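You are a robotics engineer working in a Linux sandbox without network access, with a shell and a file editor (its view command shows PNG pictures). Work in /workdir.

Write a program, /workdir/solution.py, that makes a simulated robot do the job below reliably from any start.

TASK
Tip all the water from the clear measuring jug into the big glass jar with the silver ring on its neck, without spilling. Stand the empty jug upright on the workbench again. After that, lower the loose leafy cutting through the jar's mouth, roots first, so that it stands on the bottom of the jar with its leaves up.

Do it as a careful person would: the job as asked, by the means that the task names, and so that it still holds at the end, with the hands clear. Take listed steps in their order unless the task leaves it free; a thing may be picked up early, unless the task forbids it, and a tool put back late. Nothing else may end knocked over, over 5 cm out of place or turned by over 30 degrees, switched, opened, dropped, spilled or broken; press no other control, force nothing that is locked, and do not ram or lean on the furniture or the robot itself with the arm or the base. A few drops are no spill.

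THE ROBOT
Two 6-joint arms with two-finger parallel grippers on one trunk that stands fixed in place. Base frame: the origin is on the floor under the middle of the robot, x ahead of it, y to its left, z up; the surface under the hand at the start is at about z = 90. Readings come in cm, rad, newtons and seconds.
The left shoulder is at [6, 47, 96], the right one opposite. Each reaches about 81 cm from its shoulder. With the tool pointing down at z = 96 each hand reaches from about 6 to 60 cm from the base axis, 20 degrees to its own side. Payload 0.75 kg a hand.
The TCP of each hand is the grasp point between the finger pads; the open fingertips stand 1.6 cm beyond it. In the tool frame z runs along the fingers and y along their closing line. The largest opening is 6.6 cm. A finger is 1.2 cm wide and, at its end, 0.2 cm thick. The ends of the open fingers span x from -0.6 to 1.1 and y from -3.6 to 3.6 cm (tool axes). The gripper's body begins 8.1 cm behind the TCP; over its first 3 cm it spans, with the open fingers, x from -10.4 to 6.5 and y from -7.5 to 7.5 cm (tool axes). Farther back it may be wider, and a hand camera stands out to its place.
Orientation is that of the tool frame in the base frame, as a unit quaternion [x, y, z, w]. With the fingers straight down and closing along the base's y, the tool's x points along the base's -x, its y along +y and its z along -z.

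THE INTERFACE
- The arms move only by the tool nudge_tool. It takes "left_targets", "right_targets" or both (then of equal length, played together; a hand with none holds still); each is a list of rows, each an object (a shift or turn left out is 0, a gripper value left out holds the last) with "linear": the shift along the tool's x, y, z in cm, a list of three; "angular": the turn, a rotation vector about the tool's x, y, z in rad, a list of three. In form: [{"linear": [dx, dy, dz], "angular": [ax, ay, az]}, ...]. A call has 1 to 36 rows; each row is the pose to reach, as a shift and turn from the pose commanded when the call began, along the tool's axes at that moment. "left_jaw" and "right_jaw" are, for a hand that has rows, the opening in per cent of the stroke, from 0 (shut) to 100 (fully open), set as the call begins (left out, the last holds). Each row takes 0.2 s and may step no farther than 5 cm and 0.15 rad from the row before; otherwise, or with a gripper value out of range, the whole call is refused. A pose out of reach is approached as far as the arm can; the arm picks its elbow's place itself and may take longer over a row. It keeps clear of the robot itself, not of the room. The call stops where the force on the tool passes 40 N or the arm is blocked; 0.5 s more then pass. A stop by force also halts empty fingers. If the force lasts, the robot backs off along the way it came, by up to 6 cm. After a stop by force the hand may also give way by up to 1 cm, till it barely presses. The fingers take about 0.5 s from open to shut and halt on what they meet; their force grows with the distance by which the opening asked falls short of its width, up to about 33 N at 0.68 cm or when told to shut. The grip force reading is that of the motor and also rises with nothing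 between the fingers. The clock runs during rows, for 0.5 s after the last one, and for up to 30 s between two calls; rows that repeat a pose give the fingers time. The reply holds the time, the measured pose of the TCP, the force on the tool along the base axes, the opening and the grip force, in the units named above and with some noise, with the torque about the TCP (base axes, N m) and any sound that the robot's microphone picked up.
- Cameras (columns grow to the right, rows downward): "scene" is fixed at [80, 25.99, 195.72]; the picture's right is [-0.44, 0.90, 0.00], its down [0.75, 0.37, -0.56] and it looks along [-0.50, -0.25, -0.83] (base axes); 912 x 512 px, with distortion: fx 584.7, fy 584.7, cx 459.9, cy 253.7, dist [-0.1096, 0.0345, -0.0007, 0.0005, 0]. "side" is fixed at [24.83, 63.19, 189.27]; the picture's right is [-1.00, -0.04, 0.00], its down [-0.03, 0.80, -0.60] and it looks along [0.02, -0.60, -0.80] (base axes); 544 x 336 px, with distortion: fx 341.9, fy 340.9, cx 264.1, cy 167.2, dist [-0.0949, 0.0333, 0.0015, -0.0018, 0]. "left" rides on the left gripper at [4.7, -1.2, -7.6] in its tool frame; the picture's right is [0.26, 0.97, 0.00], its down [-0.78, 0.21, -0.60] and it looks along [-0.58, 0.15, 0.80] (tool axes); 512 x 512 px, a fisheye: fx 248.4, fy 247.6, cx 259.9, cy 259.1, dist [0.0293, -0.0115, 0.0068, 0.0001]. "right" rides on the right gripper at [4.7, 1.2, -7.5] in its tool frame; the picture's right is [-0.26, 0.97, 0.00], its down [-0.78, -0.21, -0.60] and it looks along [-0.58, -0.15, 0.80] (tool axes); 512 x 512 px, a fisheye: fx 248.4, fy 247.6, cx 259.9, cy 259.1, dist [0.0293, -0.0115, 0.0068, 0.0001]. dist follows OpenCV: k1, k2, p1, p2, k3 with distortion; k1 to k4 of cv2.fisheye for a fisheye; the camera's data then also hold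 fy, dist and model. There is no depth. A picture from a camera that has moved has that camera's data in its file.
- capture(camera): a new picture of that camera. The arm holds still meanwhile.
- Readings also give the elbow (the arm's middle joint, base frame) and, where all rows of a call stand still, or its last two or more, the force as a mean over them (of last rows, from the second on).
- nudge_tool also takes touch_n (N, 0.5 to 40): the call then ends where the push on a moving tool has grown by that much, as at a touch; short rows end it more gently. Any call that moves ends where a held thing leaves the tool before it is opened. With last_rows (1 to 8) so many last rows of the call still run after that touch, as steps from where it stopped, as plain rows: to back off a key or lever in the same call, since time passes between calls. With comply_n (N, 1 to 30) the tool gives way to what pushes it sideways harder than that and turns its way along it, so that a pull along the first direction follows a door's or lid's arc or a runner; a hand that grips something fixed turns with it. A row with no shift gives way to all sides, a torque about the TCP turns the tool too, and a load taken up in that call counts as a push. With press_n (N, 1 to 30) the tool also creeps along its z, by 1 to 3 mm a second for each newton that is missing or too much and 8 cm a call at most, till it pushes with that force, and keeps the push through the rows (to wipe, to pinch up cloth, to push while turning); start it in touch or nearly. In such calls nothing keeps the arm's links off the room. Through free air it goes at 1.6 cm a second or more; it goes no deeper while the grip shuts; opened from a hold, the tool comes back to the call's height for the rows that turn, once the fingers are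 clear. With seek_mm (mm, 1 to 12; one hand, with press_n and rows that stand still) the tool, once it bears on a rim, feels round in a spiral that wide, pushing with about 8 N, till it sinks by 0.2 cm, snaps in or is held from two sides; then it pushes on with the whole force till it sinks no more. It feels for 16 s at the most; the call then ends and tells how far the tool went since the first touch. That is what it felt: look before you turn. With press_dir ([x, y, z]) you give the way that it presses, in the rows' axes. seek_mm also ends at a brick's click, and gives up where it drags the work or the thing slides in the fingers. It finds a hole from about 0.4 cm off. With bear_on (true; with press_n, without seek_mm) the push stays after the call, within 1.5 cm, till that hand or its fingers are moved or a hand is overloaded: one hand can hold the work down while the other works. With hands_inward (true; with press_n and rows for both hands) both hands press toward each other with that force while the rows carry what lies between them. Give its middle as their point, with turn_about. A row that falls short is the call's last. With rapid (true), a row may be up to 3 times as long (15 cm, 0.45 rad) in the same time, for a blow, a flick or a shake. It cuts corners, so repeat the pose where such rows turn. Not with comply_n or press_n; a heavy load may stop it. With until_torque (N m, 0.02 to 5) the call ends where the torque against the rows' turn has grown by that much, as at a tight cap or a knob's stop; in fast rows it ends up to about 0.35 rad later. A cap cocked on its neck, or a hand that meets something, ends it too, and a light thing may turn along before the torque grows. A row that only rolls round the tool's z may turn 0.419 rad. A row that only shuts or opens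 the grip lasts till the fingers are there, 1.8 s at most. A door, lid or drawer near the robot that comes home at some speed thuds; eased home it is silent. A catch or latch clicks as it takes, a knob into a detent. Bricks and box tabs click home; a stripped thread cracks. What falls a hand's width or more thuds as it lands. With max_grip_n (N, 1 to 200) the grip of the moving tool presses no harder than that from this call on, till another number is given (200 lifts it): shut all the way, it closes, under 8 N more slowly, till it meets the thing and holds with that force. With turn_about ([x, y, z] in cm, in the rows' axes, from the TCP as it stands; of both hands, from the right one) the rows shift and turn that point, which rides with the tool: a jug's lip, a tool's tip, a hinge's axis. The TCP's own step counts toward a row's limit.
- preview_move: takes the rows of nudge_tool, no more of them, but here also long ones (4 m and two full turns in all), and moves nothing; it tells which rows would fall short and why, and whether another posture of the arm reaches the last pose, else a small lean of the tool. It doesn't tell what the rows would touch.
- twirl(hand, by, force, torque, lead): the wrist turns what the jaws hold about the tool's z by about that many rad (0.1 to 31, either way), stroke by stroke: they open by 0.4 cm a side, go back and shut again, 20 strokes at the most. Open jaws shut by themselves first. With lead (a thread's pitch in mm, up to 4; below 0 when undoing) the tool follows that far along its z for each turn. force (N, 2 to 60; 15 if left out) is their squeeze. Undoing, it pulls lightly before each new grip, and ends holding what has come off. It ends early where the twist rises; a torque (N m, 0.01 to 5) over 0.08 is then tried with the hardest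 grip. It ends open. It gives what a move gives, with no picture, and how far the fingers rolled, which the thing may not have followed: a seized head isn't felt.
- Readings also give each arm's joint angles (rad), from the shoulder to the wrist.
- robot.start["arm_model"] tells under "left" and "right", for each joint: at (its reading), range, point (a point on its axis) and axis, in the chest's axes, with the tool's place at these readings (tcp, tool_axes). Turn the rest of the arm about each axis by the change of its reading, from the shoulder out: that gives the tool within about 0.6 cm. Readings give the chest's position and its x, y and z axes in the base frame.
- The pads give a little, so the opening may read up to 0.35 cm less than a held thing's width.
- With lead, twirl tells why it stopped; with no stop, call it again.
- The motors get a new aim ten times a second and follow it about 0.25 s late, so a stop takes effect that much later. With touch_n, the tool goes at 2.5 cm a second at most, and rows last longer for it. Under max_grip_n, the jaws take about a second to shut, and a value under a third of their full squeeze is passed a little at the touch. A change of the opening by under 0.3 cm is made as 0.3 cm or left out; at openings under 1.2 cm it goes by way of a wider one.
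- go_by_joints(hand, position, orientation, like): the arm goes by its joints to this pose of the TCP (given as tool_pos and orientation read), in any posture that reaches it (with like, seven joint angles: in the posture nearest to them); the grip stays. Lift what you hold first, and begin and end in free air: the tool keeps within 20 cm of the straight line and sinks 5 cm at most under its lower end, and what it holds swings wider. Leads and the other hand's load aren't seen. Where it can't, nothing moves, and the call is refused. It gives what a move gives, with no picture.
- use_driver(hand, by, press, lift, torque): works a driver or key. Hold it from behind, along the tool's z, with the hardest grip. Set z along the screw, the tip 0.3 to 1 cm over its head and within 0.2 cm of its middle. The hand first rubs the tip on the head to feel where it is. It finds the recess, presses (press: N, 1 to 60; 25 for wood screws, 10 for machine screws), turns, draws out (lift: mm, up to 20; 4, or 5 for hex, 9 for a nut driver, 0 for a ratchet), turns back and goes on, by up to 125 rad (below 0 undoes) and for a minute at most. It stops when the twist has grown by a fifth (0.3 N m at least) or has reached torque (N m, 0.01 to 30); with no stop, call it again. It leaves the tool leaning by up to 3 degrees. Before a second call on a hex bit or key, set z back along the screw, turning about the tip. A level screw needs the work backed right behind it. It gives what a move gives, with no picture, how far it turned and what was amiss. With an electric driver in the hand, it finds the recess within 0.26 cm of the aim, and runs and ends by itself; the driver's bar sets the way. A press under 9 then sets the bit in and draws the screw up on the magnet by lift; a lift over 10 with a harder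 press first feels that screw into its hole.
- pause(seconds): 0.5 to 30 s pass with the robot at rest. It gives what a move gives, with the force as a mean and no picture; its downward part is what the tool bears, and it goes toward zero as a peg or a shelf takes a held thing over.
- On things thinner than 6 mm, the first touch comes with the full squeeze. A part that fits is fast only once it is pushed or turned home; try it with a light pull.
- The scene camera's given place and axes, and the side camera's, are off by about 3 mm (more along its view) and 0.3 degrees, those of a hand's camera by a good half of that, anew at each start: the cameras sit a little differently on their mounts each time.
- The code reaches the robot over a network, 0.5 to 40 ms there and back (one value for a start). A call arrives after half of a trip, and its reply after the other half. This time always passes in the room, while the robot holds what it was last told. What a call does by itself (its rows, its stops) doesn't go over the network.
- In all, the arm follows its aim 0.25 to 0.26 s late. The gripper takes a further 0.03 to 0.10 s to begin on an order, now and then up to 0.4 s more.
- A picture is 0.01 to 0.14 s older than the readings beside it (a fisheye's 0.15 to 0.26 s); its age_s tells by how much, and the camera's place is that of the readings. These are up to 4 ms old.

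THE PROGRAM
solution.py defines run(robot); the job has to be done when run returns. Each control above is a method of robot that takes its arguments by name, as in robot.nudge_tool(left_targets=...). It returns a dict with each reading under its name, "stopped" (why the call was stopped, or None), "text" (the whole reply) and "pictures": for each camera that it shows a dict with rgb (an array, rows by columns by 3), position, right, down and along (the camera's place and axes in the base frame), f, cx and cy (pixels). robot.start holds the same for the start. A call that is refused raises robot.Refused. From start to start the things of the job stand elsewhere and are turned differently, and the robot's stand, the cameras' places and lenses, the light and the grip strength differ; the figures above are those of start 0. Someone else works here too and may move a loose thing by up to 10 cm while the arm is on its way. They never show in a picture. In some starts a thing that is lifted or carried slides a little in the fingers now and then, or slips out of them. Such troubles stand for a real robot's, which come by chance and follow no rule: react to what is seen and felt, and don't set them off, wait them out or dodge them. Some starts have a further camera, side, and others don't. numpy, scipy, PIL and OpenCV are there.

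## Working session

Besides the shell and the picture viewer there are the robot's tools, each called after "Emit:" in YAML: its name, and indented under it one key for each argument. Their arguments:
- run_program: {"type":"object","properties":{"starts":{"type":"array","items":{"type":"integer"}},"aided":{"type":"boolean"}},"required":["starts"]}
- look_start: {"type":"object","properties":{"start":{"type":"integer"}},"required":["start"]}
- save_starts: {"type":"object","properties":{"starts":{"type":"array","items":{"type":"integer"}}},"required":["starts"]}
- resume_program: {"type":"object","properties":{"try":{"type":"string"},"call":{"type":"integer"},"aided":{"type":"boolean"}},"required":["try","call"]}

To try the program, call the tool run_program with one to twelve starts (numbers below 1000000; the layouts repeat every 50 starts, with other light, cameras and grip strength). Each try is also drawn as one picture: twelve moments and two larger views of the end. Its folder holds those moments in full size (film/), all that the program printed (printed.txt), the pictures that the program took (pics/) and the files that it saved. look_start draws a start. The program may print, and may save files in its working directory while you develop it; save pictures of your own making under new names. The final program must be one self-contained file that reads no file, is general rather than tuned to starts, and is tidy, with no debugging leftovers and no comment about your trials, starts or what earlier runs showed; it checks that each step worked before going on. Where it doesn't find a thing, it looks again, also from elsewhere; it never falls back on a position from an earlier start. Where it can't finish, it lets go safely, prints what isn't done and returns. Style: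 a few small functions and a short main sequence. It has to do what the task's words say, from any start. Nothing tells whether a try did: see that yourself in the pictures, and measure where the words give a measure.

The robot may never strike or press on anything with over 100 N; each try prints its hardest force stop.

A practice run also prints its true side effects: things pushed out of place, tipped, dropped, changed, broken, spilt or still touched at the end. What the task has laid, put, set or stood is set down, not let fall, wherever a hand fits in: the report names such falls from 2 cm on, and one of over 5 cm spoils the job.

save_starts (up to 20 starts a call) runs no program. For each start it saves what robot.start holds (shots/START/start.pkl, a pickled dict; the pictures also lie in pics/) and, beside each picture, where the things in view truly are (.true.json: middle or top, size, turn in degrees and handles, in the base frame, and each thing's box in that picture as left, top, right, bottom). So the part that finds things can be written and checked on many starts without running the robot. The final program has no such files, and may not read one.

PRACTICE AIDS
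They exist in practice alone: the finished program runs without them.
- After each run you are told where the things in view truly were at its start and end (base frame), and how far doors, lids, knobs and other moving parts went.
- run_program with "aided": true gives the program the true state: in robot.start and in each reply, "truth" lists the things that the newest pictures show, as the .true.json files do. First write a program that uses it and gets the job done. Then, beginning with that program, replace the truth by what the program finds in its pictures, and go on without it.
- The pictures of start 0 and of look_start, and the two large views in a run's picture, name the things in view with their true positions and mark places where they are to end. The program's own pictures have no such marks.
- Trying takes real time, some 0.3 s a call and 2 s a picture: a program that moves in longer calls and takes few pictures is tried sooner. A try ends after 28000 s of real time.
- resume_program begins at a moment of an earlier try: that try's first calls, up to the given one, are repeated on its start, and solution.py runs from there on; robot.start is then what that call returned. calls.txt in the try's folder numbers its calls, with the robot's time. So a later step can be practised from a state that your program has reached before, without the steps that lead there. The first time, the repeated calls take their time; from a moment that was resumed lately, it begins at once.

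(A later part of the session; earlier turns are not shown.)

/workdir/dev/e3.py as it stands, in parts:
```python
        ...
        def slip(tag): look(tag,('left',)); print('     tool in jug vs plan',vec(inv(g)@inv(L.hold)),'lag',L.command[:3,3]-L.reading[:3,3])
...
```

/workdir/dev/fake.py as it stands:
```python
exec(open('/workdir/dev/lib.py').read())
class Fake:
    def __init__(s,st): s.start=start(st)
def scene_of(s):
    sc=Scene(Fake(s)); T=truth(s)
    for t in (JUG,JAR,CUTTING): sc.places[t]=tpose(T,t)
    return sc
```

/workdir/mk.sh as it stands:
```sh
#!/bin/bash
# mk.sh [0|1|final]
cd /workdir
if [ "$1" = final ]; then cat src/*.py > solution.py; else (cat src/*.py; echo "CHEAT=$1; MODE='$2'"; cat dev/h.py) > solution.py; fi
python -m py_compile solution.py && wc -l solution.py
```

View /workdir/pics/a.png

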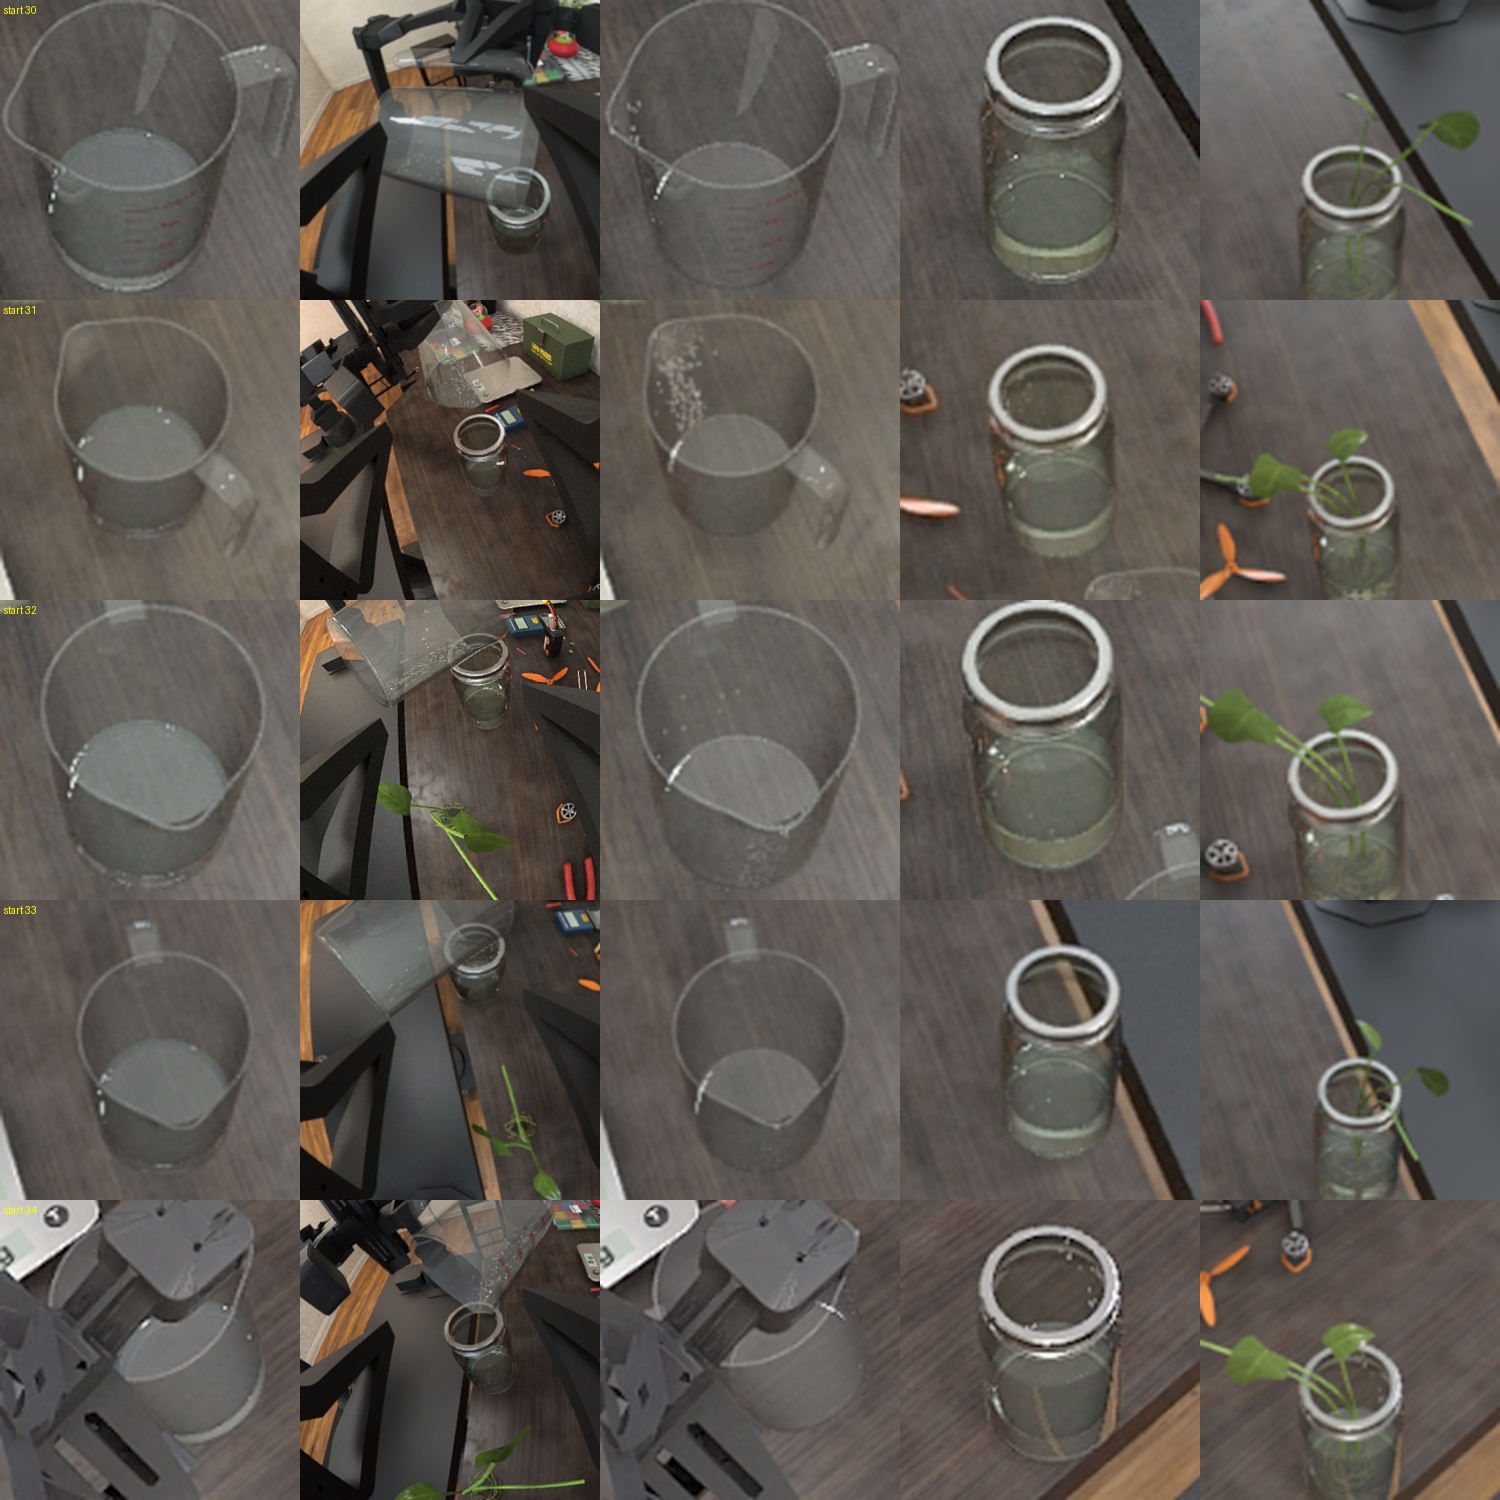

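View /workdir/pics/b.png

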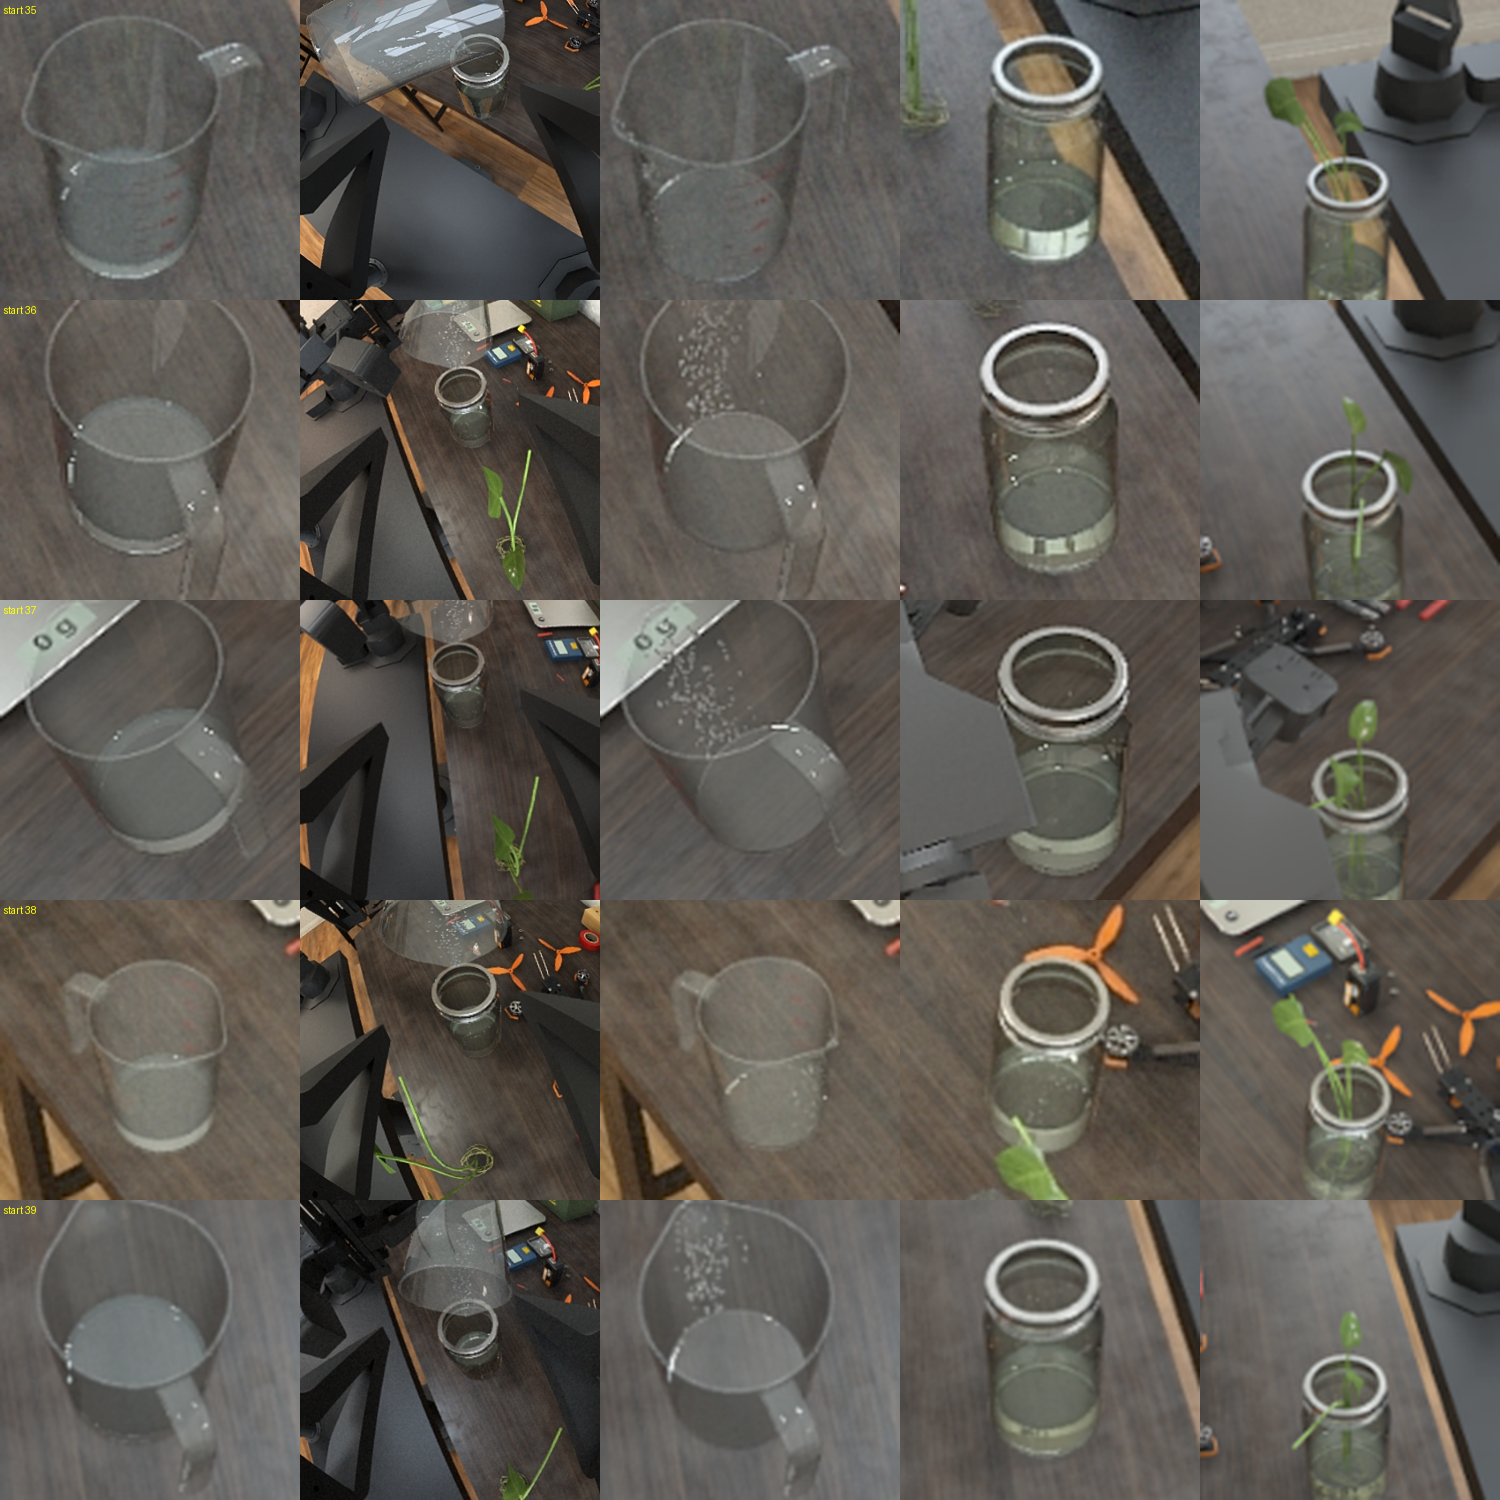

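```bash
cd /workdir; for s in 32 36; do awk '{c=($4=="capture")?"":($4=="pause"?"L":"."); printf "%s",c} END{print ""}' runs/037_start$s/calls.txt; done; awk '{c=($4=="capture")?"":($4=="pause"?"L":"."); printf "%s",c} END{print ""}' runs/037_start30/calls.txt; ./mk.sh 0
```

```text
....L..L..L...L..L....L...L.L.L...L...L...L...L.........LL.......L.......................LL..L.L.L..L....L...L.L.LL...L...L..L.L...L...L..L.L...L...L..L.L.L......................L...
....L...L..L.L..L...L..L................L..L..L..L..L..L....L...L.L.L...L...L...L...L.........LL.......L..................LL..L..L.L..L...L..L.L.LL...L...L..L.L...L...L..L.L.L....................L..
....L..L.L.L...L....L...L.L.L...L...L...L...L.........LL.......L.................LL...L..L.L..L...L..L.L.LL...L...L..L.L.L..................L..
1336 solution.py
```

Emit:
run_program:
  starts: [32,36]
  aided: true

```text
start 32: the program ran to its end; ended at 520 s after 321 calls; force stops 0; side effects: none; picture: runs/038_start32/film.png
truly, at the start (base frame, cm): measuring jug middle [36.5, 25.4, 97.2], turned -96.0 degrees; big mason jar middle [40.9, 7.0, 98.7], turned -135.0 degrees; workbench top top [58.5, -8.0, 90.0], turned -90.0 degrees; pothos cutting middle [34.6, -16.8, 103.9], turned 112.0 degrees; mason jar top [40.9, 7.0, 90.4], turned -135.0 degrees; kitchen scale tare button middle [53.9, 41.5, 91.9], slid to -0.0 (shut 0.0, open 0.2); bottle opener middle [35.5, 70.4, 90.6], turned -146.0 degrees; pliers middle [51.4, -34.1, 90.8], turned -90.0 degrees; 9 mm heat-shrink tube middle [53.5, 36.7, 90.4], turned -85.0 degrees; sponge middle [58.0, -43.5, 91.6]; 9 mm heat-shrink tube middle [54.7, 35.0, 90.4], turned -93.0 degrees; pack C yellow plug middle [60.0, 26.8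, 101.0], turned 5.0 degrees; pack checker middle [56.2, 30.0, 91.3], turned -90.0 degrees; kitchen scale middle [62.5, 47.0, 90.9], turned -90.0 degrees; red battery lead middle [59.8, 22.6, 100.0]; black battery lead middle [60.3, 22.5, 100.3]
truly, at the end (base frame, cm): measuring jug middle [34.1, 17.9, 97.2], turned -88.0 degrees; big mason jar middle [40.9, 7.0, 98.7], turned -135.0 degrees; workbench top top [58.5, -8.0, 90.0], turned -90.0 degrees; pothos cutting middle [45.3, 4.6, 104.3], turned 129.0 degrees; mason jar top [40.9, 7.0, 90.4], turned -135.0 degrees; jar ring middle [40.9, 7.0, 106.6], turned -135.0 degrees; pliers middle [51.4, -34.1, 90.8], turned -90.0 degrees; pack C yellow plug middle [60.0, 26.8, 101.0], turned 5.0 degrees
truly, parts that move: kitchen scale tare button slides from 0 (shut) to 2 (open) mm: -0 at the start, -0 to -0 on the way, -0 at the end; second drone motor turns from 0 (shut) to 360 (open) degrees: -0 at the start, -0 to -0 on the way, -0 at the end; second drone motor turns from 0 (shut) to 360 (open) degrees: -0 at the start, -0 to -0 on the way, -0 at the end; second drone motor turns from 0 (shut) to 360 (open) degrees: -0 at the start, -0 to -0 on the way, -0 at the end; second drone motor turns from 0 (shut) to 360 (open) degrees: -0 at the start, -0 to -0 on the way, -0 at the end
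pour: the left arm was stopped: stopped in row 7 (left hand): the held thing left the tool; the commanded pose is now the measured one
pour: the jug is out of reach
pour: the jug is out of reach

start 36: the program ran to its end; ended at 307 s after 242 calls; force stops 0; side effects: none; picture: runs/038_start36/film.png
truly, at the start (base frame, cm): measuring jug middle [37.7, 31.9, 97.2], turned 83.0 degrees; big mason jar middle [38.1, 3.2, 98.7], turned 111.0 degrees; workbench top top [58.5, -18.0, 90.0], turned -90.0 degrees; pothos cutting middle [35.7, -19.2, 103.9], turned -138.0 degrees; mason jar top [38.1, 3.2, 90.4], turned 111.0 degrees; bottle opener middle [35.5, 60.4, 90.6], turned -146.0 degrees; pliers middle [51.4, -44.1, 90.8], turned -90.0 degrees; case clip middle [47.8, 62.1, 91.3], turned to -0.0 degrees (shut 0.0, open 90.0); kitchen scale tare button middle [53.9, 31.5, 91.9], slid to -0.0 (shut 0.0, open 0.2); sponge middle [58.0, -53.5, 91.6]; 9 mm heat-shrink tube middle [56.2, 57.9, 90.6], turned -90.0 degrees; 9 mm heat-shrink tube middle [56.1, 58.9, 90.6], turned -90.0 degrees; second drone motor middle [51.7, -26.2, 91.9], turned to -0.0 degrees (shut 0.0, open 360.0); 9 mm heat-shrink tube middle [56.1, 59.9, 90.6], turned -90.0 degrees; 9 mm heat-shrink tube middle [56.2, 60.9, 90.6], turned -90.0 degrees; 9 mm heat-shrink tube middle [56.2, 61.9, 90.6], turned -90.0 degrees
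truly, at the end (base frame, cm): measuring jug middle [38.0, 31.7, 97.2], turned 84.0 degrees; big mason jar middle [38.1, 3.2, 98.7], turned 111.0 degrees; workbench top top [58.5, -18.0, 90.0], turned -90.0 degrees; pothos cutting middle [39.4, 7.5, 104.3], turned -130.0 degrees; mason jar top [38.1, 3.2, 90.4], turned 111.0 degrees; jar ring middle [38.1, 3.2, 106.6], turned 111.0 degrees; bottle opener middle [35.5, 60.4, 90.6], turned -146.0 degrees; pliers middle [51.4, -44.1, 90.8], turned -90.0 degrees; second drone motor middle [51.7, -26.2, 91.9], turned to -0.0 degrees (shut 0.0, open 360.0)
truly, parts that move: case clip turns from 0 (shut) to 90 (open) degrees: -0 at the start, -0 to -0 on the way, -0 at the end; kitchen scale tare button slides from 0 (shut) to 2 (open) mm: -0 at the start, -0 to -0 on the way, -0 at the end; second drone motor turns from 0 (shut) to 360 (open) degrees: -0 at the start, -0 to -0 on the way, -0 at the end; key ring turns from -5 (shut) to 150 (open) degrees: -0.5 at the start, -0.5 to -0.5 on the way, -0.5 at the end; second drone motor turns from 0 (shut) to 360 (open) degrees: -0 at the start, -0 to -0 on the way, -0 at the end; second drone motor turns from 0 (shut) to 360 (open) degrees: -0 at the start, -0 to -0 on the way, -0 at the end; second drone motor turns from 0 (shut) to 360 (open) degrees: -0 at the start, -0 to -0 on the way, -0 at the end
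```

```bash
cd /workdir; cp final_v1.py solution.py; grep -v "survey" runs/038_start32/log.txt | tail -42 | sed 's/ b \[.*//; s/jar\/[slr]:[0-9.*-]* //g' | cut -c1-210; echo; grep -v "survey" runs/038_start36/log.txt | head -24 | sed 's/ b \[.*//; s/jar\/[slr]:[0-9.*-]* //g' | cut -c1-210
```

```text
  plan jug 0.0 0
11 n81 t197 let_go ev 5.0 | err [ 0.07 -0.77  0.01  0.49] jar [ 0.07 -0.77]
11 n81 t197 let_go jug/s:0.71*1.0 jug/l:0.84*0.5 jug/r:0.82*1.0 ev 3.1 | err [ 0.77  0.01  0.   -0.57] jar [-0.01 -0.86]
11 n81 t197 let_go cut/s:0.88*1.0 cut/l:1.00*0.2 cut/r:1.00*1.0 ev 3.8 | err [ 0.44 -0.33  0.17 -1.57] jar [-0.01 -0.15]
  plan jug 0.17 ('left', array([ 9.5 , -0.6 ,  9.23]), 40, -136)
13 n92 t251 pour>fetch>grip jug/s:0.82*1.0 jug/l:0.73*0.5 jug/r:0.61*0.9 ev 2.3 | err [0.02 0.41 0.05 0.6 ] jar [ 0.37 -0.2 ]
14 n97 t255 pour>fetch>grip jug/s:0.79*1.0 jug/l:0.70*0.5 jug/r:0.70*0.8 ev 2.6 | err [ 0.17  0.7   0.11 -0.01] jar [ 0.65 -0.38]
15 n102 t258 pour>fetch>grip ev 3.1 | err [-0.13 -1.07  0.05 -0.08] jar [-0.13 -1.07]
15 n102 t258 pour>fetch>grip jug/s:0.84*1.0 jug/l:0.63*0.5 jug/r:-0.01*0.8 ev 1.9 | err [0.27 0.22 0.   0.01] jar [ 0.2 -0.4]
16 n108 t265 pour>fetch>grip jug/s:0.84*1.0 jug/l:0.71*0.4 jug/r:0.72*0.7 ev 2.4 | err [0.26 0.43 0.05 0.03] jar [ 0.4  -0.39]
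17 n118 t276 pour>fetch jug/s:0.72*1.0 jug/l:0.87*0.3 jug/r:0.58*0.8 ev 2.1 | tilt 1 true [-7.02 18.6  20.49] err [0.1  0.93 1.6 ] was [-0.49  0.99  0.03] rot [1. 1. 0.] w 0.94
  plan jug 0.87 ('left', array([ 9.59, -0.58,  9.04]), 39, -137)
18 n125 t288 pour>fetch jug/s:0.74*1.0 jug/l:0.82*0.3 jug/r:0.61*0.8 ev 2.2 | tilt 2 true [-7.33 18.59 20.67] err [0.13 0.31 0.27] was [0.25 0.22 1.62] rot [-2. -1.  0.] w 0.94
19 n130 t292 pour>fetch jug/s:0.81*1.0 jug/l:0.85*0.3 jug/r:0.80*1.0 ev 2.8 | tilt 5 true [-12.98   9.87  21.3 ] err [0.2  0.42 0.17] was [0.13 0.49 0.41] rot [ 0. -1. -1.] w 0.94
20 n135 t297 pour>fetch jug/s:0.71*0.9 jug/l:0.71*0.3 jug/r:0.67*0.6 ev 1.9 | tilt 8 true [-6.97 -7.41 20.76] err [0.03 0.11 0.04] was [0.24 0.52 0.1 ] rot [ 1. -1. -2.] w 0.94
21 n142 t303 pour jug/s:0.81*0.9 jug/l:0.76*0.3 jug/r:0.53*0.7 ev 2.0 | tilt 22 true [-4.89 -4.35 20.7 ] err [ 0.07 -0.05  0.18] was [ 0.19 -0.09  0.44] rot [-1. -0. -1.] w 0.94
22 n149 t309 pour jug/s:0.73*0.6 jug/l:0.85*0.3 jug/r:0.60*0.8 ev 1.6 | tilt 33 true [-2.92 -2.74 21.2 ] err [-0.25  0.16  0.02] was [ 0.03 -0.11  0.3 ] rot [-1. -1.  0.] w 0.94
23 n156 t314 pour jug/s:0.83*0.5 jug/l:0.87*0.3 jug/r:0.63*0.8 ev 1.3 | tilt 45 true [-1.04 -1.48 21.2 ] err [0.01 0.07 0.16] was [-0.43  0.23  0.3 ] rot [-1. -0. -1.] w 0.94
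24 n163 t321 pour jug/s:0.79*0.5 jug/l:0.93*0.3 jug/r:0.67*0.8 ev 1.1 | tilt 56 true [-0.82 -0.83 20.52] err [-0.11  0.09  0.08] was [-0.06 -0.02  0.38] rot [ 0. -1. -1.] w 0.94
25 n176 t342 pour jug/s:0.59*0.6 jug/l:0.79*0.3 jug/r:0.56*0.8 ev 1.0 | tilt 101 true [-0.92 -0.76 19.57] err [-0.19  0.25  0.22] was [-0.11 -0.33  1.13] rot [ 0. -0. -0.] w 0.9
26 n188 t365 stand_jug>put_back jug/s:0.80*0.9 jug/l:0.83*0.3 jug/r:0.62*0.7 ev 2.5 | tilt 2 true [-6.73 17.98 16.66] err [ 0.04 -0.03 -0.13] was [-0.18  1.21  0.17] rot [ 1. -0. -1.] w 0.9
  release jug est z -0.09 true -0.09999999999999432 tilt 0 Fz [0.7, -7.5, 4.6, 2.5, 1.8, 1.9, 3.8, 6.1, 9.1, 2.9]
27 n210 t400 stand_jug jug/s:0.72*1.0 jug/l:0.79*0.5 jug/r:0.83*1.0 ev 3.0 | err [ 0.52 -0.05 -0.02  0.51] jar [ 0.05 -0.58]
  plan cutting 0.46 ('left', array([ 0.83, -0.27, 21.21]), 12, 132)
29 n220 t419 plant>fetch>grip cut/s:0.84*1.0 cut/l:1.00*0.6 cut/r:1.00*1.0 ev 4.4 | err [ 0.84 -0.72  0.21  0.05] jar [0.15 0.32]
30 n225 t422 plant>fetch>grip cut/s:0.83*1.0 cut/l:1.00*0.6 cut/r:1.00*1.0 ev 4.2 | err [ 0.86 -0.65  0.2   0.22] jar [0.09 0.37]
31 n230 t425 plant>fetch>grip cut/s:0.81*1.0 cut/l:0.99*0.5 cut/r:1.00*1.0 ev 4.2 | err [ 0.84 -0.58  0.19  0.15] jar [0.05 0.36]
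32 n236 t430 plant>fetch>grip cut/s:0.84*1.0 cut/l:0.99*0.5 cut/r:1.00*1.0 ev 4.1 | err [ 0.66 -0.67  0.16 -0.21] jar [0.18 0.33]
33 n244 t438 plant>fetch cut/s:0.81*0.9 cut/l:0.78*0.4 cut/r:0.97*1.0 ev 3.6 | tilt 2 true [ -9.15 -20.21   5.67] err [0.28 0.6  0.46] was [-0.4   1.04 -0.15] rot [-0. -0. -1.] w 0.12
  plan cutting 0.79 ('left', array([ 0.8 , -0.38, 20.9 ]), 12, 130)
34 n251 t450 plant>fetch cut/s:0.77*1.0 cut/l:0.72*0.4 cut/r:1.00*0.3 ev 2.2 | tilt 2 true [ -9.19 -20.4    6.1 ] err [0.06 0.15 0.17] was [0.31 0.6  0.46] rot [ 0. -0.  0.] w 0.12
35 n256 t456 plant>fetch cut/s:0.83*1.0 cut/l:0.99*0.4 cut/r:1.00*0.9 ev 3.6 | tilt 0 true [-3.68 -9.19 20.6 ] err [0.16 0.04 0.09] was [-0.12  0.13  0.02] rot [ 0.  1. -0.] w 0.12
36 n261 t460 plant>fetch cut/s:0.84*1.0 cut/l:1.00*0.4 cut/r:0.94*0.8 ev 3.4 | tilt 1 true [-0.04 -0.08 19.98] err [ 0.18  0.1  -0.11] was [0.19 0.01 0.07] rot [-0.  1. -1.] w 0.12
37 n265 t461 plant cut/s:0.83*1.0 cut/l:1.00*0.4 cut/r:0.94*0.8 ev 3.3 | tilt 1 true [-0.09 -0.05 19.99] err [ 0.23  0.09 -0.12] was [ 0.24  0.17 -0.1 ] rot [-0.  1. -1.] w 0.12
38 n272 t466 plant cut/s:0.83*1.0 cut/l:1.00*0.4 cut/r:0.98*0.9 ev 3.5 | tilt 1 true [-0.29 -0.05 18.97] err [ 0.1   0.06 -0.11] was [ 0.12  0.26 -0.09] rot [ 0.  1. -1.] w 0.12
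39 n279 t471 plant cut/s:0.84*1.0 cut/l:0.98*0.4 cut/r:0.99*0.9 ev 3.6 | tilt 1 true [-0.21 -0.18 18.28] err [ 0.19  0.22 -0.17] was [ 0.27  0.27 -0.07] rot [-1.  0. -1.] w 0.12
40 n285 t475 plant cut/s:0.85*1.0 cut/l:1.00*0.4 cut/r:0.99*1.0 ev 3.9 | tilt 1 true [ 0.25 -0.07 16.34] err [-0.15  0.12 -0.06] was [-0.16  0.09 -0.05] rot [ 1. -0. -1.] w 0.12
41 n290 t478 plant cut/s:0.84*1.0 cut/l:1.00*0.4 cut/r:0.97*1.0 ev 3.8 | tilt 1 true [-0.29 -0.25 13.36] err [ 0.21  0.22 -0.03] was [0.31 0.32 0.02] rot [-1.  0. -1.] w 0.12
42 n295 t482 plant cut/s:0.63*1.0 cut/l:1.00*0.4 cut/r:0.79*1.0 ev 3.2 | tilt 1 true [-0.28  0.46  6.56] err [ 0.02  0.11 -0.26] was [ 0.11 -0.19  0.17] rot [ 0.  0. -0.] w 0.12
  release cutting est z 0.52 true 0.4000000000000057 tilt 0 Fz [5.4, -2.9, 0.3, 5.7, 5.0, 5.8, 5.2, 5.2, 7.6, 9.5, 2.1]
43 n318 t507 plant cut/s:0.64*1.0 cut/l:0.75*0.6 cut/r:0.81*1.0 ev 3.4 | err [-0.68 -0.13 -0.31 -0.63] jar [ 0.49 -0.48]
end 321 t 520.2 real 609 [([34.1, 17.9, 97.2], -88.0, 0), ([40.9, 7.0, 98.7], -135.0, 0), ([45.3, 4.6, 104.3], 129.0, 0)]

  plan jug 0.16 ('left', array([9.5, 0.6, 9.7]), 15, 83)
1 n15 t45 pour>fetch>grip jug/s:0.91*1.0 jug/l:0.81*0.5 jug/r:0.59*0.9 ev 2.3 | err [-0.03 -0.1  -0.02  0.49] jar [ 0.07 -0.39]
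2 n21 t49 pour>fetch>grip jug/s:0.88*1.0 jug/l:0.78*0.3 jug/r:0.57*0.9 ev 2.2 | err [ 0.04  0.02 -0.02  0.56] jar [-0.02 -0.27]
3 n26 t52 pour>fetch>grip jug/s:0.88*0.9 jug/l:0.70*0.3 jug/r:0.56*0.9 ev 2.1 | err [ 0.03 -0.   -0.02  0.33] jar [-0.   -0.27]
4 n33 t58 pour>fetch>grip jug/s:0.91*0.9 jug/l:0.82*0.3 jug/r:0.56*0.9 ev 2.0 | err [ 0.01 -0.12 -0.02  0.35] jar [ 0.08 -0.37]
5 n40 t65 pour>fetch jug/s:0.83*0.9 jug/l:0.61*0.3 jug/r:0.67*0.9 ev 2.3 | tilt 5 true [-1.82 19.55 17.93] err [ 0.07  0.26 -0.26] was [0.53 0.56 0.81] rot [-1. -1.  1.] w 0.65
  plan jug 0.02 ('left', array([9.58, 0.1 , 9.82]), 15, 83)
6 n47 t76 pour>fetch jug/s:0.82*0.9 jug/l:0.51*0.3 jug/r:0.78*1.0 ev 2.9 | tilt 5 true [-1.92 19.42 18.14] err [ 0.07  0.21 -0.07] was [ 0.16  0.1  -0.07] rot [-0. -0.  0.] w 0.65
7 n52 t80 pour>fetch jug/s:0.82*0.9 jug/l:0.57*0.3 jug/r:0.76*0.9 ev 2.7 | tilt 5 true [-0.63 14.2  21.41] err [ 0.3   0.15 -0.2 ] was [ 0.24  0.19 -0.1 ] rot [ 1. -0.  1.] w 0.65
8 n57 t84 pour>fetch jug/s:0.79*0.9 jug/l:0.48*0.3 jug/r:0.66*0.9 ev 2.4 | tilt 10 true [ 0.98  8.52 20.86] err [ 0.08  0.11 -0.29] was [ 0.13  0.13 -0.14] rot [-0. -1.  0.] w 0.65
9 n64 t89 pour jug/s:0.76*0.9 jug/l:0.52*0.3 jug/r:0.77*0.9 ev 2.5 | tilt 22 true [ 0.86  6.29 21.45] err [ 0.1  0.1 -0.3] was [ 0.1   0.14 -0.22] rot [ 1. -0.  0.] w 0.65
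10 n71 t95 pour jug/s:0.73*0.8 jug/l:0.53*0.3 jug/r:0.78*0.7 ev 1.9 | tilt 33 true [ 0.52  3.65 21.59] err [-0.07  0.36 -0.3 ] was [ 0.13  0.26 -0.25] rot [-1. -2. -0.] w 0.65
11 n78 t101 pour jug/s:0.89*0.8 jug/l:0.69*0.3 jug/r:0.91*0.7 ev 2.0 | tilt 43 true [ 0.07  1.61 21.77] err [-0.02 -0.12 -0.12] was [ 0.09  0.09 -0.32] rot [ 2. -1. -1.] w 0.65
12 n85 t108 pour jug/s:0.66*0.8 jug/l:0.71*0.2 jug/r:0.86*0.7 ev 1.4 | tilt 55 true [ 0.33  1.34 20.79] err [-0.26  0.09 -0.16] was [-0.14  0.09 -0.02] rot [-0. -1. -1.] w 0.65
13 n98 t129 pour jug/s:0.54*0.8 jug/l:0.72*0.2 jug/r:0.66*0.8 ev 1.0 | tilt 100 true [ 0.32  0.76 20.39] err [-0.09  0.19 -0.17] was [-0.38  0.59  0.06] rot [-1. -1.  0.] w 0.61
14 n110 t153 stand_jug>put_back jug/s:0.84*0.8 jug/l:0.71*0.2 jug/r:0.81*0.9 ev 2.9 | tilt 1 true [-1.47 20.58 17.3 ] err [-0.04  0.26 -0.08] was [-0.09 -0.17  0.02] rot [ 0.  0. -0.] w 0.61
  release jug est z -0.12 true -0.20000000000000284 tilt 2 Fz [0.9, 0.1, 7.4, 8.2, 7.2, 8.1, 7.6, 10.4, 11.1, -2.1]
15 n133 t193 stand_jug jug/s:0.87*1.0 jug/l:0.81*1.0 jug/r:0.52*0.9 ev 3.2 | err [ 0.08  0.12 -0.02  0.58] jar [-0.14 -0.2 ]
  plan cutting 0.41 ('right', array([ 0.83, -0.27, 21.21]), 12, -128)
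17 n143 t212 plant>fetch>grip cut/s:0.95*1.0 cut/l:1.00*0.1 cut/r:1.00*0.6 ev 2.5 | err [ 0.12 -0.06 -0.05  0.22] jar [-0.15 -0.06]
18 n149 t216 plant>fetch>grip cut/s:0.96*1.0 cut/l:1.00*0.1 cut/r:1.00*0.6 ev 2.4 | err [-0.38 -0.17  0.04 -0.01] jar [0.01 0.  ]
19 n154 t219 plant>fetch>grip cut/s:0.96*1.0 cut/l:1.00*0.1 cut/r:1.00*0.5 ev 2.3 | err [-0.51 -0.16  0.02  0.09] jar [0.12 0.15]
20 n160 t224 plant>fetch>grip cut/s:0.96*1.0 cut/l:0.99*0.1 cut/r:0.99*0.5 ev 2.2 | err [-0.52 -0.09  0.01  0.2 ] jar [0.18 0.16]
21 n167 t230 plant>fetch cut/s:0.95*0.9 cut/l:0.66*0.2 cut/r:0.93*0.4 ev 1.9 | tilt 2 true [ -5.1  -26.72   5.59] err [ 0.15  0.37 -0.03] was [ 0.37 -0.05 -0.24] rot [-0. -0.  0.] w 0.14
```

```bash
cd /workdir; head -34 runs/038_start32/log.txt | sed 's/ b \[.*//; s/jar\/[slr]:[0-9.*-]* //g' | cut -c1-220; python - <<'E'
import pickle
L=pickle.load(open('runs/038_start32/log.pkl','rb'))
for i,(k,a,r) in enumerate(L[30:56],31):
    if k=='nudge_tool': print(i,r['t'],len(a.get('left_targets',[])),a.get('left_jaw'),r['left_tool_pos'],r['left_grip_width'],r['left_gripper_force'],r['left_ft_force'],r['stopped'])
E
```

```text
0 n8 t12 pour>survey ev 5.0 | err [ 0.2  -0.48  0.02  0.7 ] jar [ 0.2  -0.48]
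0 n8 t12 pour>survey jug/s:0.77*1.0 jug/l:0.68*1.0 jug/r:0.62*1.0 ev 3.7 | err [ 0.32  0.21 -0.01 -2.15] jar [ 0.1  -0.49]
0 n8 t12 pour>survey cut/s:0.88*1.0 cut/l:0.97*1.0 cut/r:0.97*1.0 ev 5.0 | err [ 0.42 -0.57  0.11 -0.53] jar [0.24 0.14]
  plan jug 0.82 ('left', array([ 9.5 , -0.6 ,  9.44]), 35, -138)
1 n14 t41 pour>fetch>grip jug/s:0.79*1.0 jug/l:0.84*0.5 jug/r:0.48*0.9 ev 2.7 | err [-0.01  0.27  0.09 -0.62] jar [ 0.06 -0.4 ]
2 n20 t46 pour>fetch>grip jug/s:0.81*1.0 jug/l:0.73*0.6 jug/r:0.47*0.9 ev 2.5 | err [ 0.07  0.53  0.08 -0.41] jar [ 0.31 -0.49]
3 n26 t50 pour>fetch>grip jug/s:0.80*1.0 jug/l:0.71*0.5 jug/r:0.18*0.8 ev 1.8 | err [ 0.16  0.45  0.03 -1.23] jar [ 0.37 -0.43]
4 n33 t56 pour>fetch>grip jug/s:0.81*1.0 jug/l:0.57*0.4 jug/r:0.46*0.9 ev 2.2 | err [ 0.2   0.38  0.09 -0.38] jar [ 0.2  -0.58]
  !! moved 35 measuring jug [36.6, 25.4, 97.3] -96.0 -> [36.9, 25.2, 97.3] -93.0 tilt 0
5 n42 t66 pour>fetch jug/s:0.80*0.8 jug/l:0.64*0.3 jug/r:0.15*0.8 ev 1.3 | tilt 5 true [-1.34 26.5  16.8 ] err [0.65 0.99 1.45] was [-1.76  0.98  3.6 ] rot [-1. -1. -2.] w 0.9
  plan jug 0.95 ('left', array([ 9.59, -0.76,  9.51]), 35, -142)
6 n49 t78 pour>fetch jug/s:0.83*0.8 jug/l:0.63*0.3 jug/r:0.12*0.8 ev 1.3 | tilt 6 true [-1.13 26.47 16.96] err [0.38 0.83 1.09] was [0.43 0.77 1.61] rot [-1. -1. -2.] w 0.9
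  !! call 50 nudge_tool pour>fetch ['stopped in row 7 (left hand): the held thing left the tool; the commanded pose is now the measured one']
  release jug est z 7.05 true 0.0 tilt 0 Fz [-11.8, -11.7, -9.7, -7.3, -7.2, -2.8]
7 n62 t92 let_go ev 4.0 | err [ 0.12 -0.66  0.02  1.55] jar [ 0.12 -0.66]
7 n62 t92 let_go jug/s:0.72*1.0 jug/l:0.67*0.9 jug/r:0.58*1.0 ev 3.5 | err [ 0.53  0.29 -0.06 -0.01] jar [ 0.28 -0.4 ]
7 n62 t92 let_go cut/s:0.87*1.0 cut/l:0.96*0.8 cut/r:1.00*0.2 ev 3.0 | err [-0.62  0.05  0.05 -1.91] jar [ 0.15 -0.7 ]
8 n69 t126 pour>survey ev 4.1 | err [ 0.01 -0.83  0.01 -1.  ] jar [ 0.01 -0.83]
8 n69 t126 pour>survey jug/s:0.70*1.0 jug/l:0.57*0.6 jug/r:0.81*1.0 ev 2.3 | err [ 0.58  0.02  0.01 11.41] jar [-0.04 -0.68]
8 n69 t126 pour>survey cut/s:0.87*1.0 cut/l:1.00*0.2 cut/r:1.00*1.0 ev 3.8 | err [-0.67  0.42  0.03 -0.06] jar [-0.1  -0.69]
  plan jug 0.0 0
  plan jug 0.0 0
  plan jug 0.0 0
9 n73 t152 let_go ev 4.6 | err [ 0.22 -0.45  0.02  0.49] jar [ 0.22 -0.45]
9 n73 t152 let_go jug/s:0.71*1.0 jug/l:0.84*0.5 jug/r:0.69*1.0 ev 2.9 | err [ 0.66  0.04  0.01 -0.21] jar [ 0.06 -0.74]
9 n73 t152 let_go cut/s:0.88*1.0 cut/l:1.00*0.2 cut/r:1.00*1.0 ev 3.8 | err [ 0.06 -0.54  0.12 -1.32] jar [ 0.27 -0.22]
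10 n77 t173 pour>survey ev 5.1 | err [ 0.14 -0.67  0.01 -0.25] jar [ 0.14 -0.67]
10 n77 t173 pour>survey jug/s:0.73*1.0 jug/l:0.81*0.5 jug/r:0.77*1.0 ev 2.5 | err [0.72 0.14 0.   4.53] jar [ 0.19 -0.76]
10 n77 t173 pour>survey cut/s:0.88*1.0 cut/l:1.00*0.2 cut/r:1.00*1.0 ev 3.8 | err [ 0.28 -0.22  0.13 -1.35] jar [-0.   -0.22]
  plan jug 0.0 0
  plan jug 0.0 0
  plan jug 0.0 0
11 n81 t197 let_go ev 5.0 | err [ 0.07 -0.77  0.01  0.49] jar [ 0.07 -0.77]
11 n81 t197 let_go jug/s:0.71*1.0 jug/l:0.84*0.5 jug/r:0.82*1.0 ev 3.1 | err [ 0.77  0.01  0.   -0.57] jar [-0.01 -0.86]
34 58.3 3 None [35.75, 18.42, 98.91] 2.11 0.0 [-7.9, 9.7, 0.8] None
35 59.6 3 None [36.15, 17.89, 99.06] 2.11 0.0 [-5.7, 11.0, -0.8] None
36 61.5 6 0.0 [36.21, 17.87, 99.08] 0.94 32.8 [-4.3, 6.9, 1.2] None
37 63.3 6 None [35.68, 17.59, 103.46] 0.94 33.1 [1.2, -0.8, -11.8] None
38 64.8 5 None [35.69, 17.76, 105.02] 0.9 33.0 [0.3, -1.0, -11.7] None
43 68.4 0 None [35.75, 17.75, 105.2] 0.9 33.1 [2.4, -3.9, -9.7] None
44 72.8 0 None [35.74, 17.74, 105.34] 0.9 32.6 [2.2, -4.0, -7.3] None
45 76.6 0 None [35.76, 17.72, 105.46] 0.9 33.2 [2.1, -3.8, -7.2] None
50 80.6 16 None [28.28, 15.14, 107.07] 0.0 25.7 [-1.7, 3.3, -2.8] stopped in row 7 (left hand): the held thing left the tool; the commanded pose is now the measured one
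51 82.5 6 31.81818181818182 [28.3, 15.14, 107.09] 2.11 0.1 [-1.5, -2.4, 2.0] None
52 83.6 3 None [28.06, 15.09, 107.09] 2.11 0.1 [3.5, -7.2, 0.9] None
53 84.8 3 None [27.41, 15.29, 107.26] 2.11 0.0 [2.7, -6.8, -3.7] None
54 85.9 3 None [26.92, 15.54, 107.68] 2.11 0.2 [2.5, -0.7, -8.6] None
55 87.0 3 None [26.35, 15.53, 108.41] 2.11 0.0 [1.8, -1.4, -9.0] None
56 88.1 3 None [25.43, 15.65, 108.93] 2.11 0.0 [3.3, -1.1, -8.9] None
```

```bash
cd /workdir
cat dev/p9.py; sed -n 1,25p dev/snap.py
```

```text
exec(open('/workdir/dev/fake.py').read())
def parked(sc):
    for a in sc.arms.values():
        a.joints=SURVEYS[0]*JOINT_SIGN[a.side]; a.reading=links(a.side,a.joints)[2]
    return sc
def desc(sc,job,p):
    if not p.score: return 'NONE'
    return f'{p.score:.2f} {p.arm.side[0]} {"B" if p.grasp[0,3]<-5 else ""}dip {-np.arcsin(p.grasp[2,2])/DEG:.0f} e {ease_of(p.joints).min():.1f} fold {p.joints[:,2].min():.2f} j5 {p.joints[:,4].min():.1f} cl {Room(sc,p.arm.side,job.thing).clearance(p.joints,3).min():.1f}'
if __name__=='__main__':
  for s in range(30):
    sc=parked(scene_of(s)); print(s,' | '.join(desc(sc,job,job_plan(sc,job)) for job in (POUR,PLANT)))
import os; os.environ['OMP_NUM_THREADS']=os.environ['OPENBLAS_NUM_THREADS']='1'
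import cv2; cv2.setNumThreads(1)
import glob as _g, pickle, json, sys
for _f in sorted(_g.glob('/workdir/src/[a-z]_*.py')): exec(compile(open(_f).read(),_f,'exec'))
_h=open('/workdir/dev/h.py').read(); exec(_h[:_h.index('def stack')])
BY={t.name:t for t in NAMES}
def snaps(run):
    S=pickle.load(open(f'/workdir/runs/{run}/snaps.pkl','rb'))
    for i,s in enumerate(S): s['run']=run; s['i']=i
    return S
def pic(run,pid):
    f=sorted(_g.glob(f'/workdir/runs/{run}/pics/*_{pid[0]}.png'))[pid[1]]
    p=json.load(open(f[:-3]+'json')); p['rgb']=cv2.imread(f)[...,::-1]; return p
def restore(s):
    sc=Scene.__new__(Scene); sc.arms={}; sc.places={BY[k]:v for k,v in s['places'].items()}
    for k,d in s['arms'].items():
        a=Arm.__new__(Arm); a.__dict__.update(d); a.side=k; a.measured=np.inf; a.looks=0; a.held=BY.get(d['held']); sc.arms[k]=a
    n=int(s['run'][:3]); fix=(shift(.1,-.15) if n<16 else shift(.2,-.5) if n<19 else np.eye(4))@(shift(-.12,.22) if n<22 else np.eye(4))
    if CUTTING in sc.places: sc.places[CUTTING]=sc.places[CUTTING]@fix
    for a in sc.arms.values():
        if a.held is CUTTING: a.hold=a.hold@fix
    P={c:pic(s['run'],i) for c,i in s['pics'].items()}; sc.eye=np.array(P['scene']['position']) if 'scene' in P else None
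    return sc,P
def draw(sights,rgb,S=400,pad=12,gain=1.3,box=None,full=False):
    U=np.vstack([s.view.pixels(place(s.local(),s.lines.points)) for s in sights]); U=np.clip(U,0,sights[0].view.size)
```

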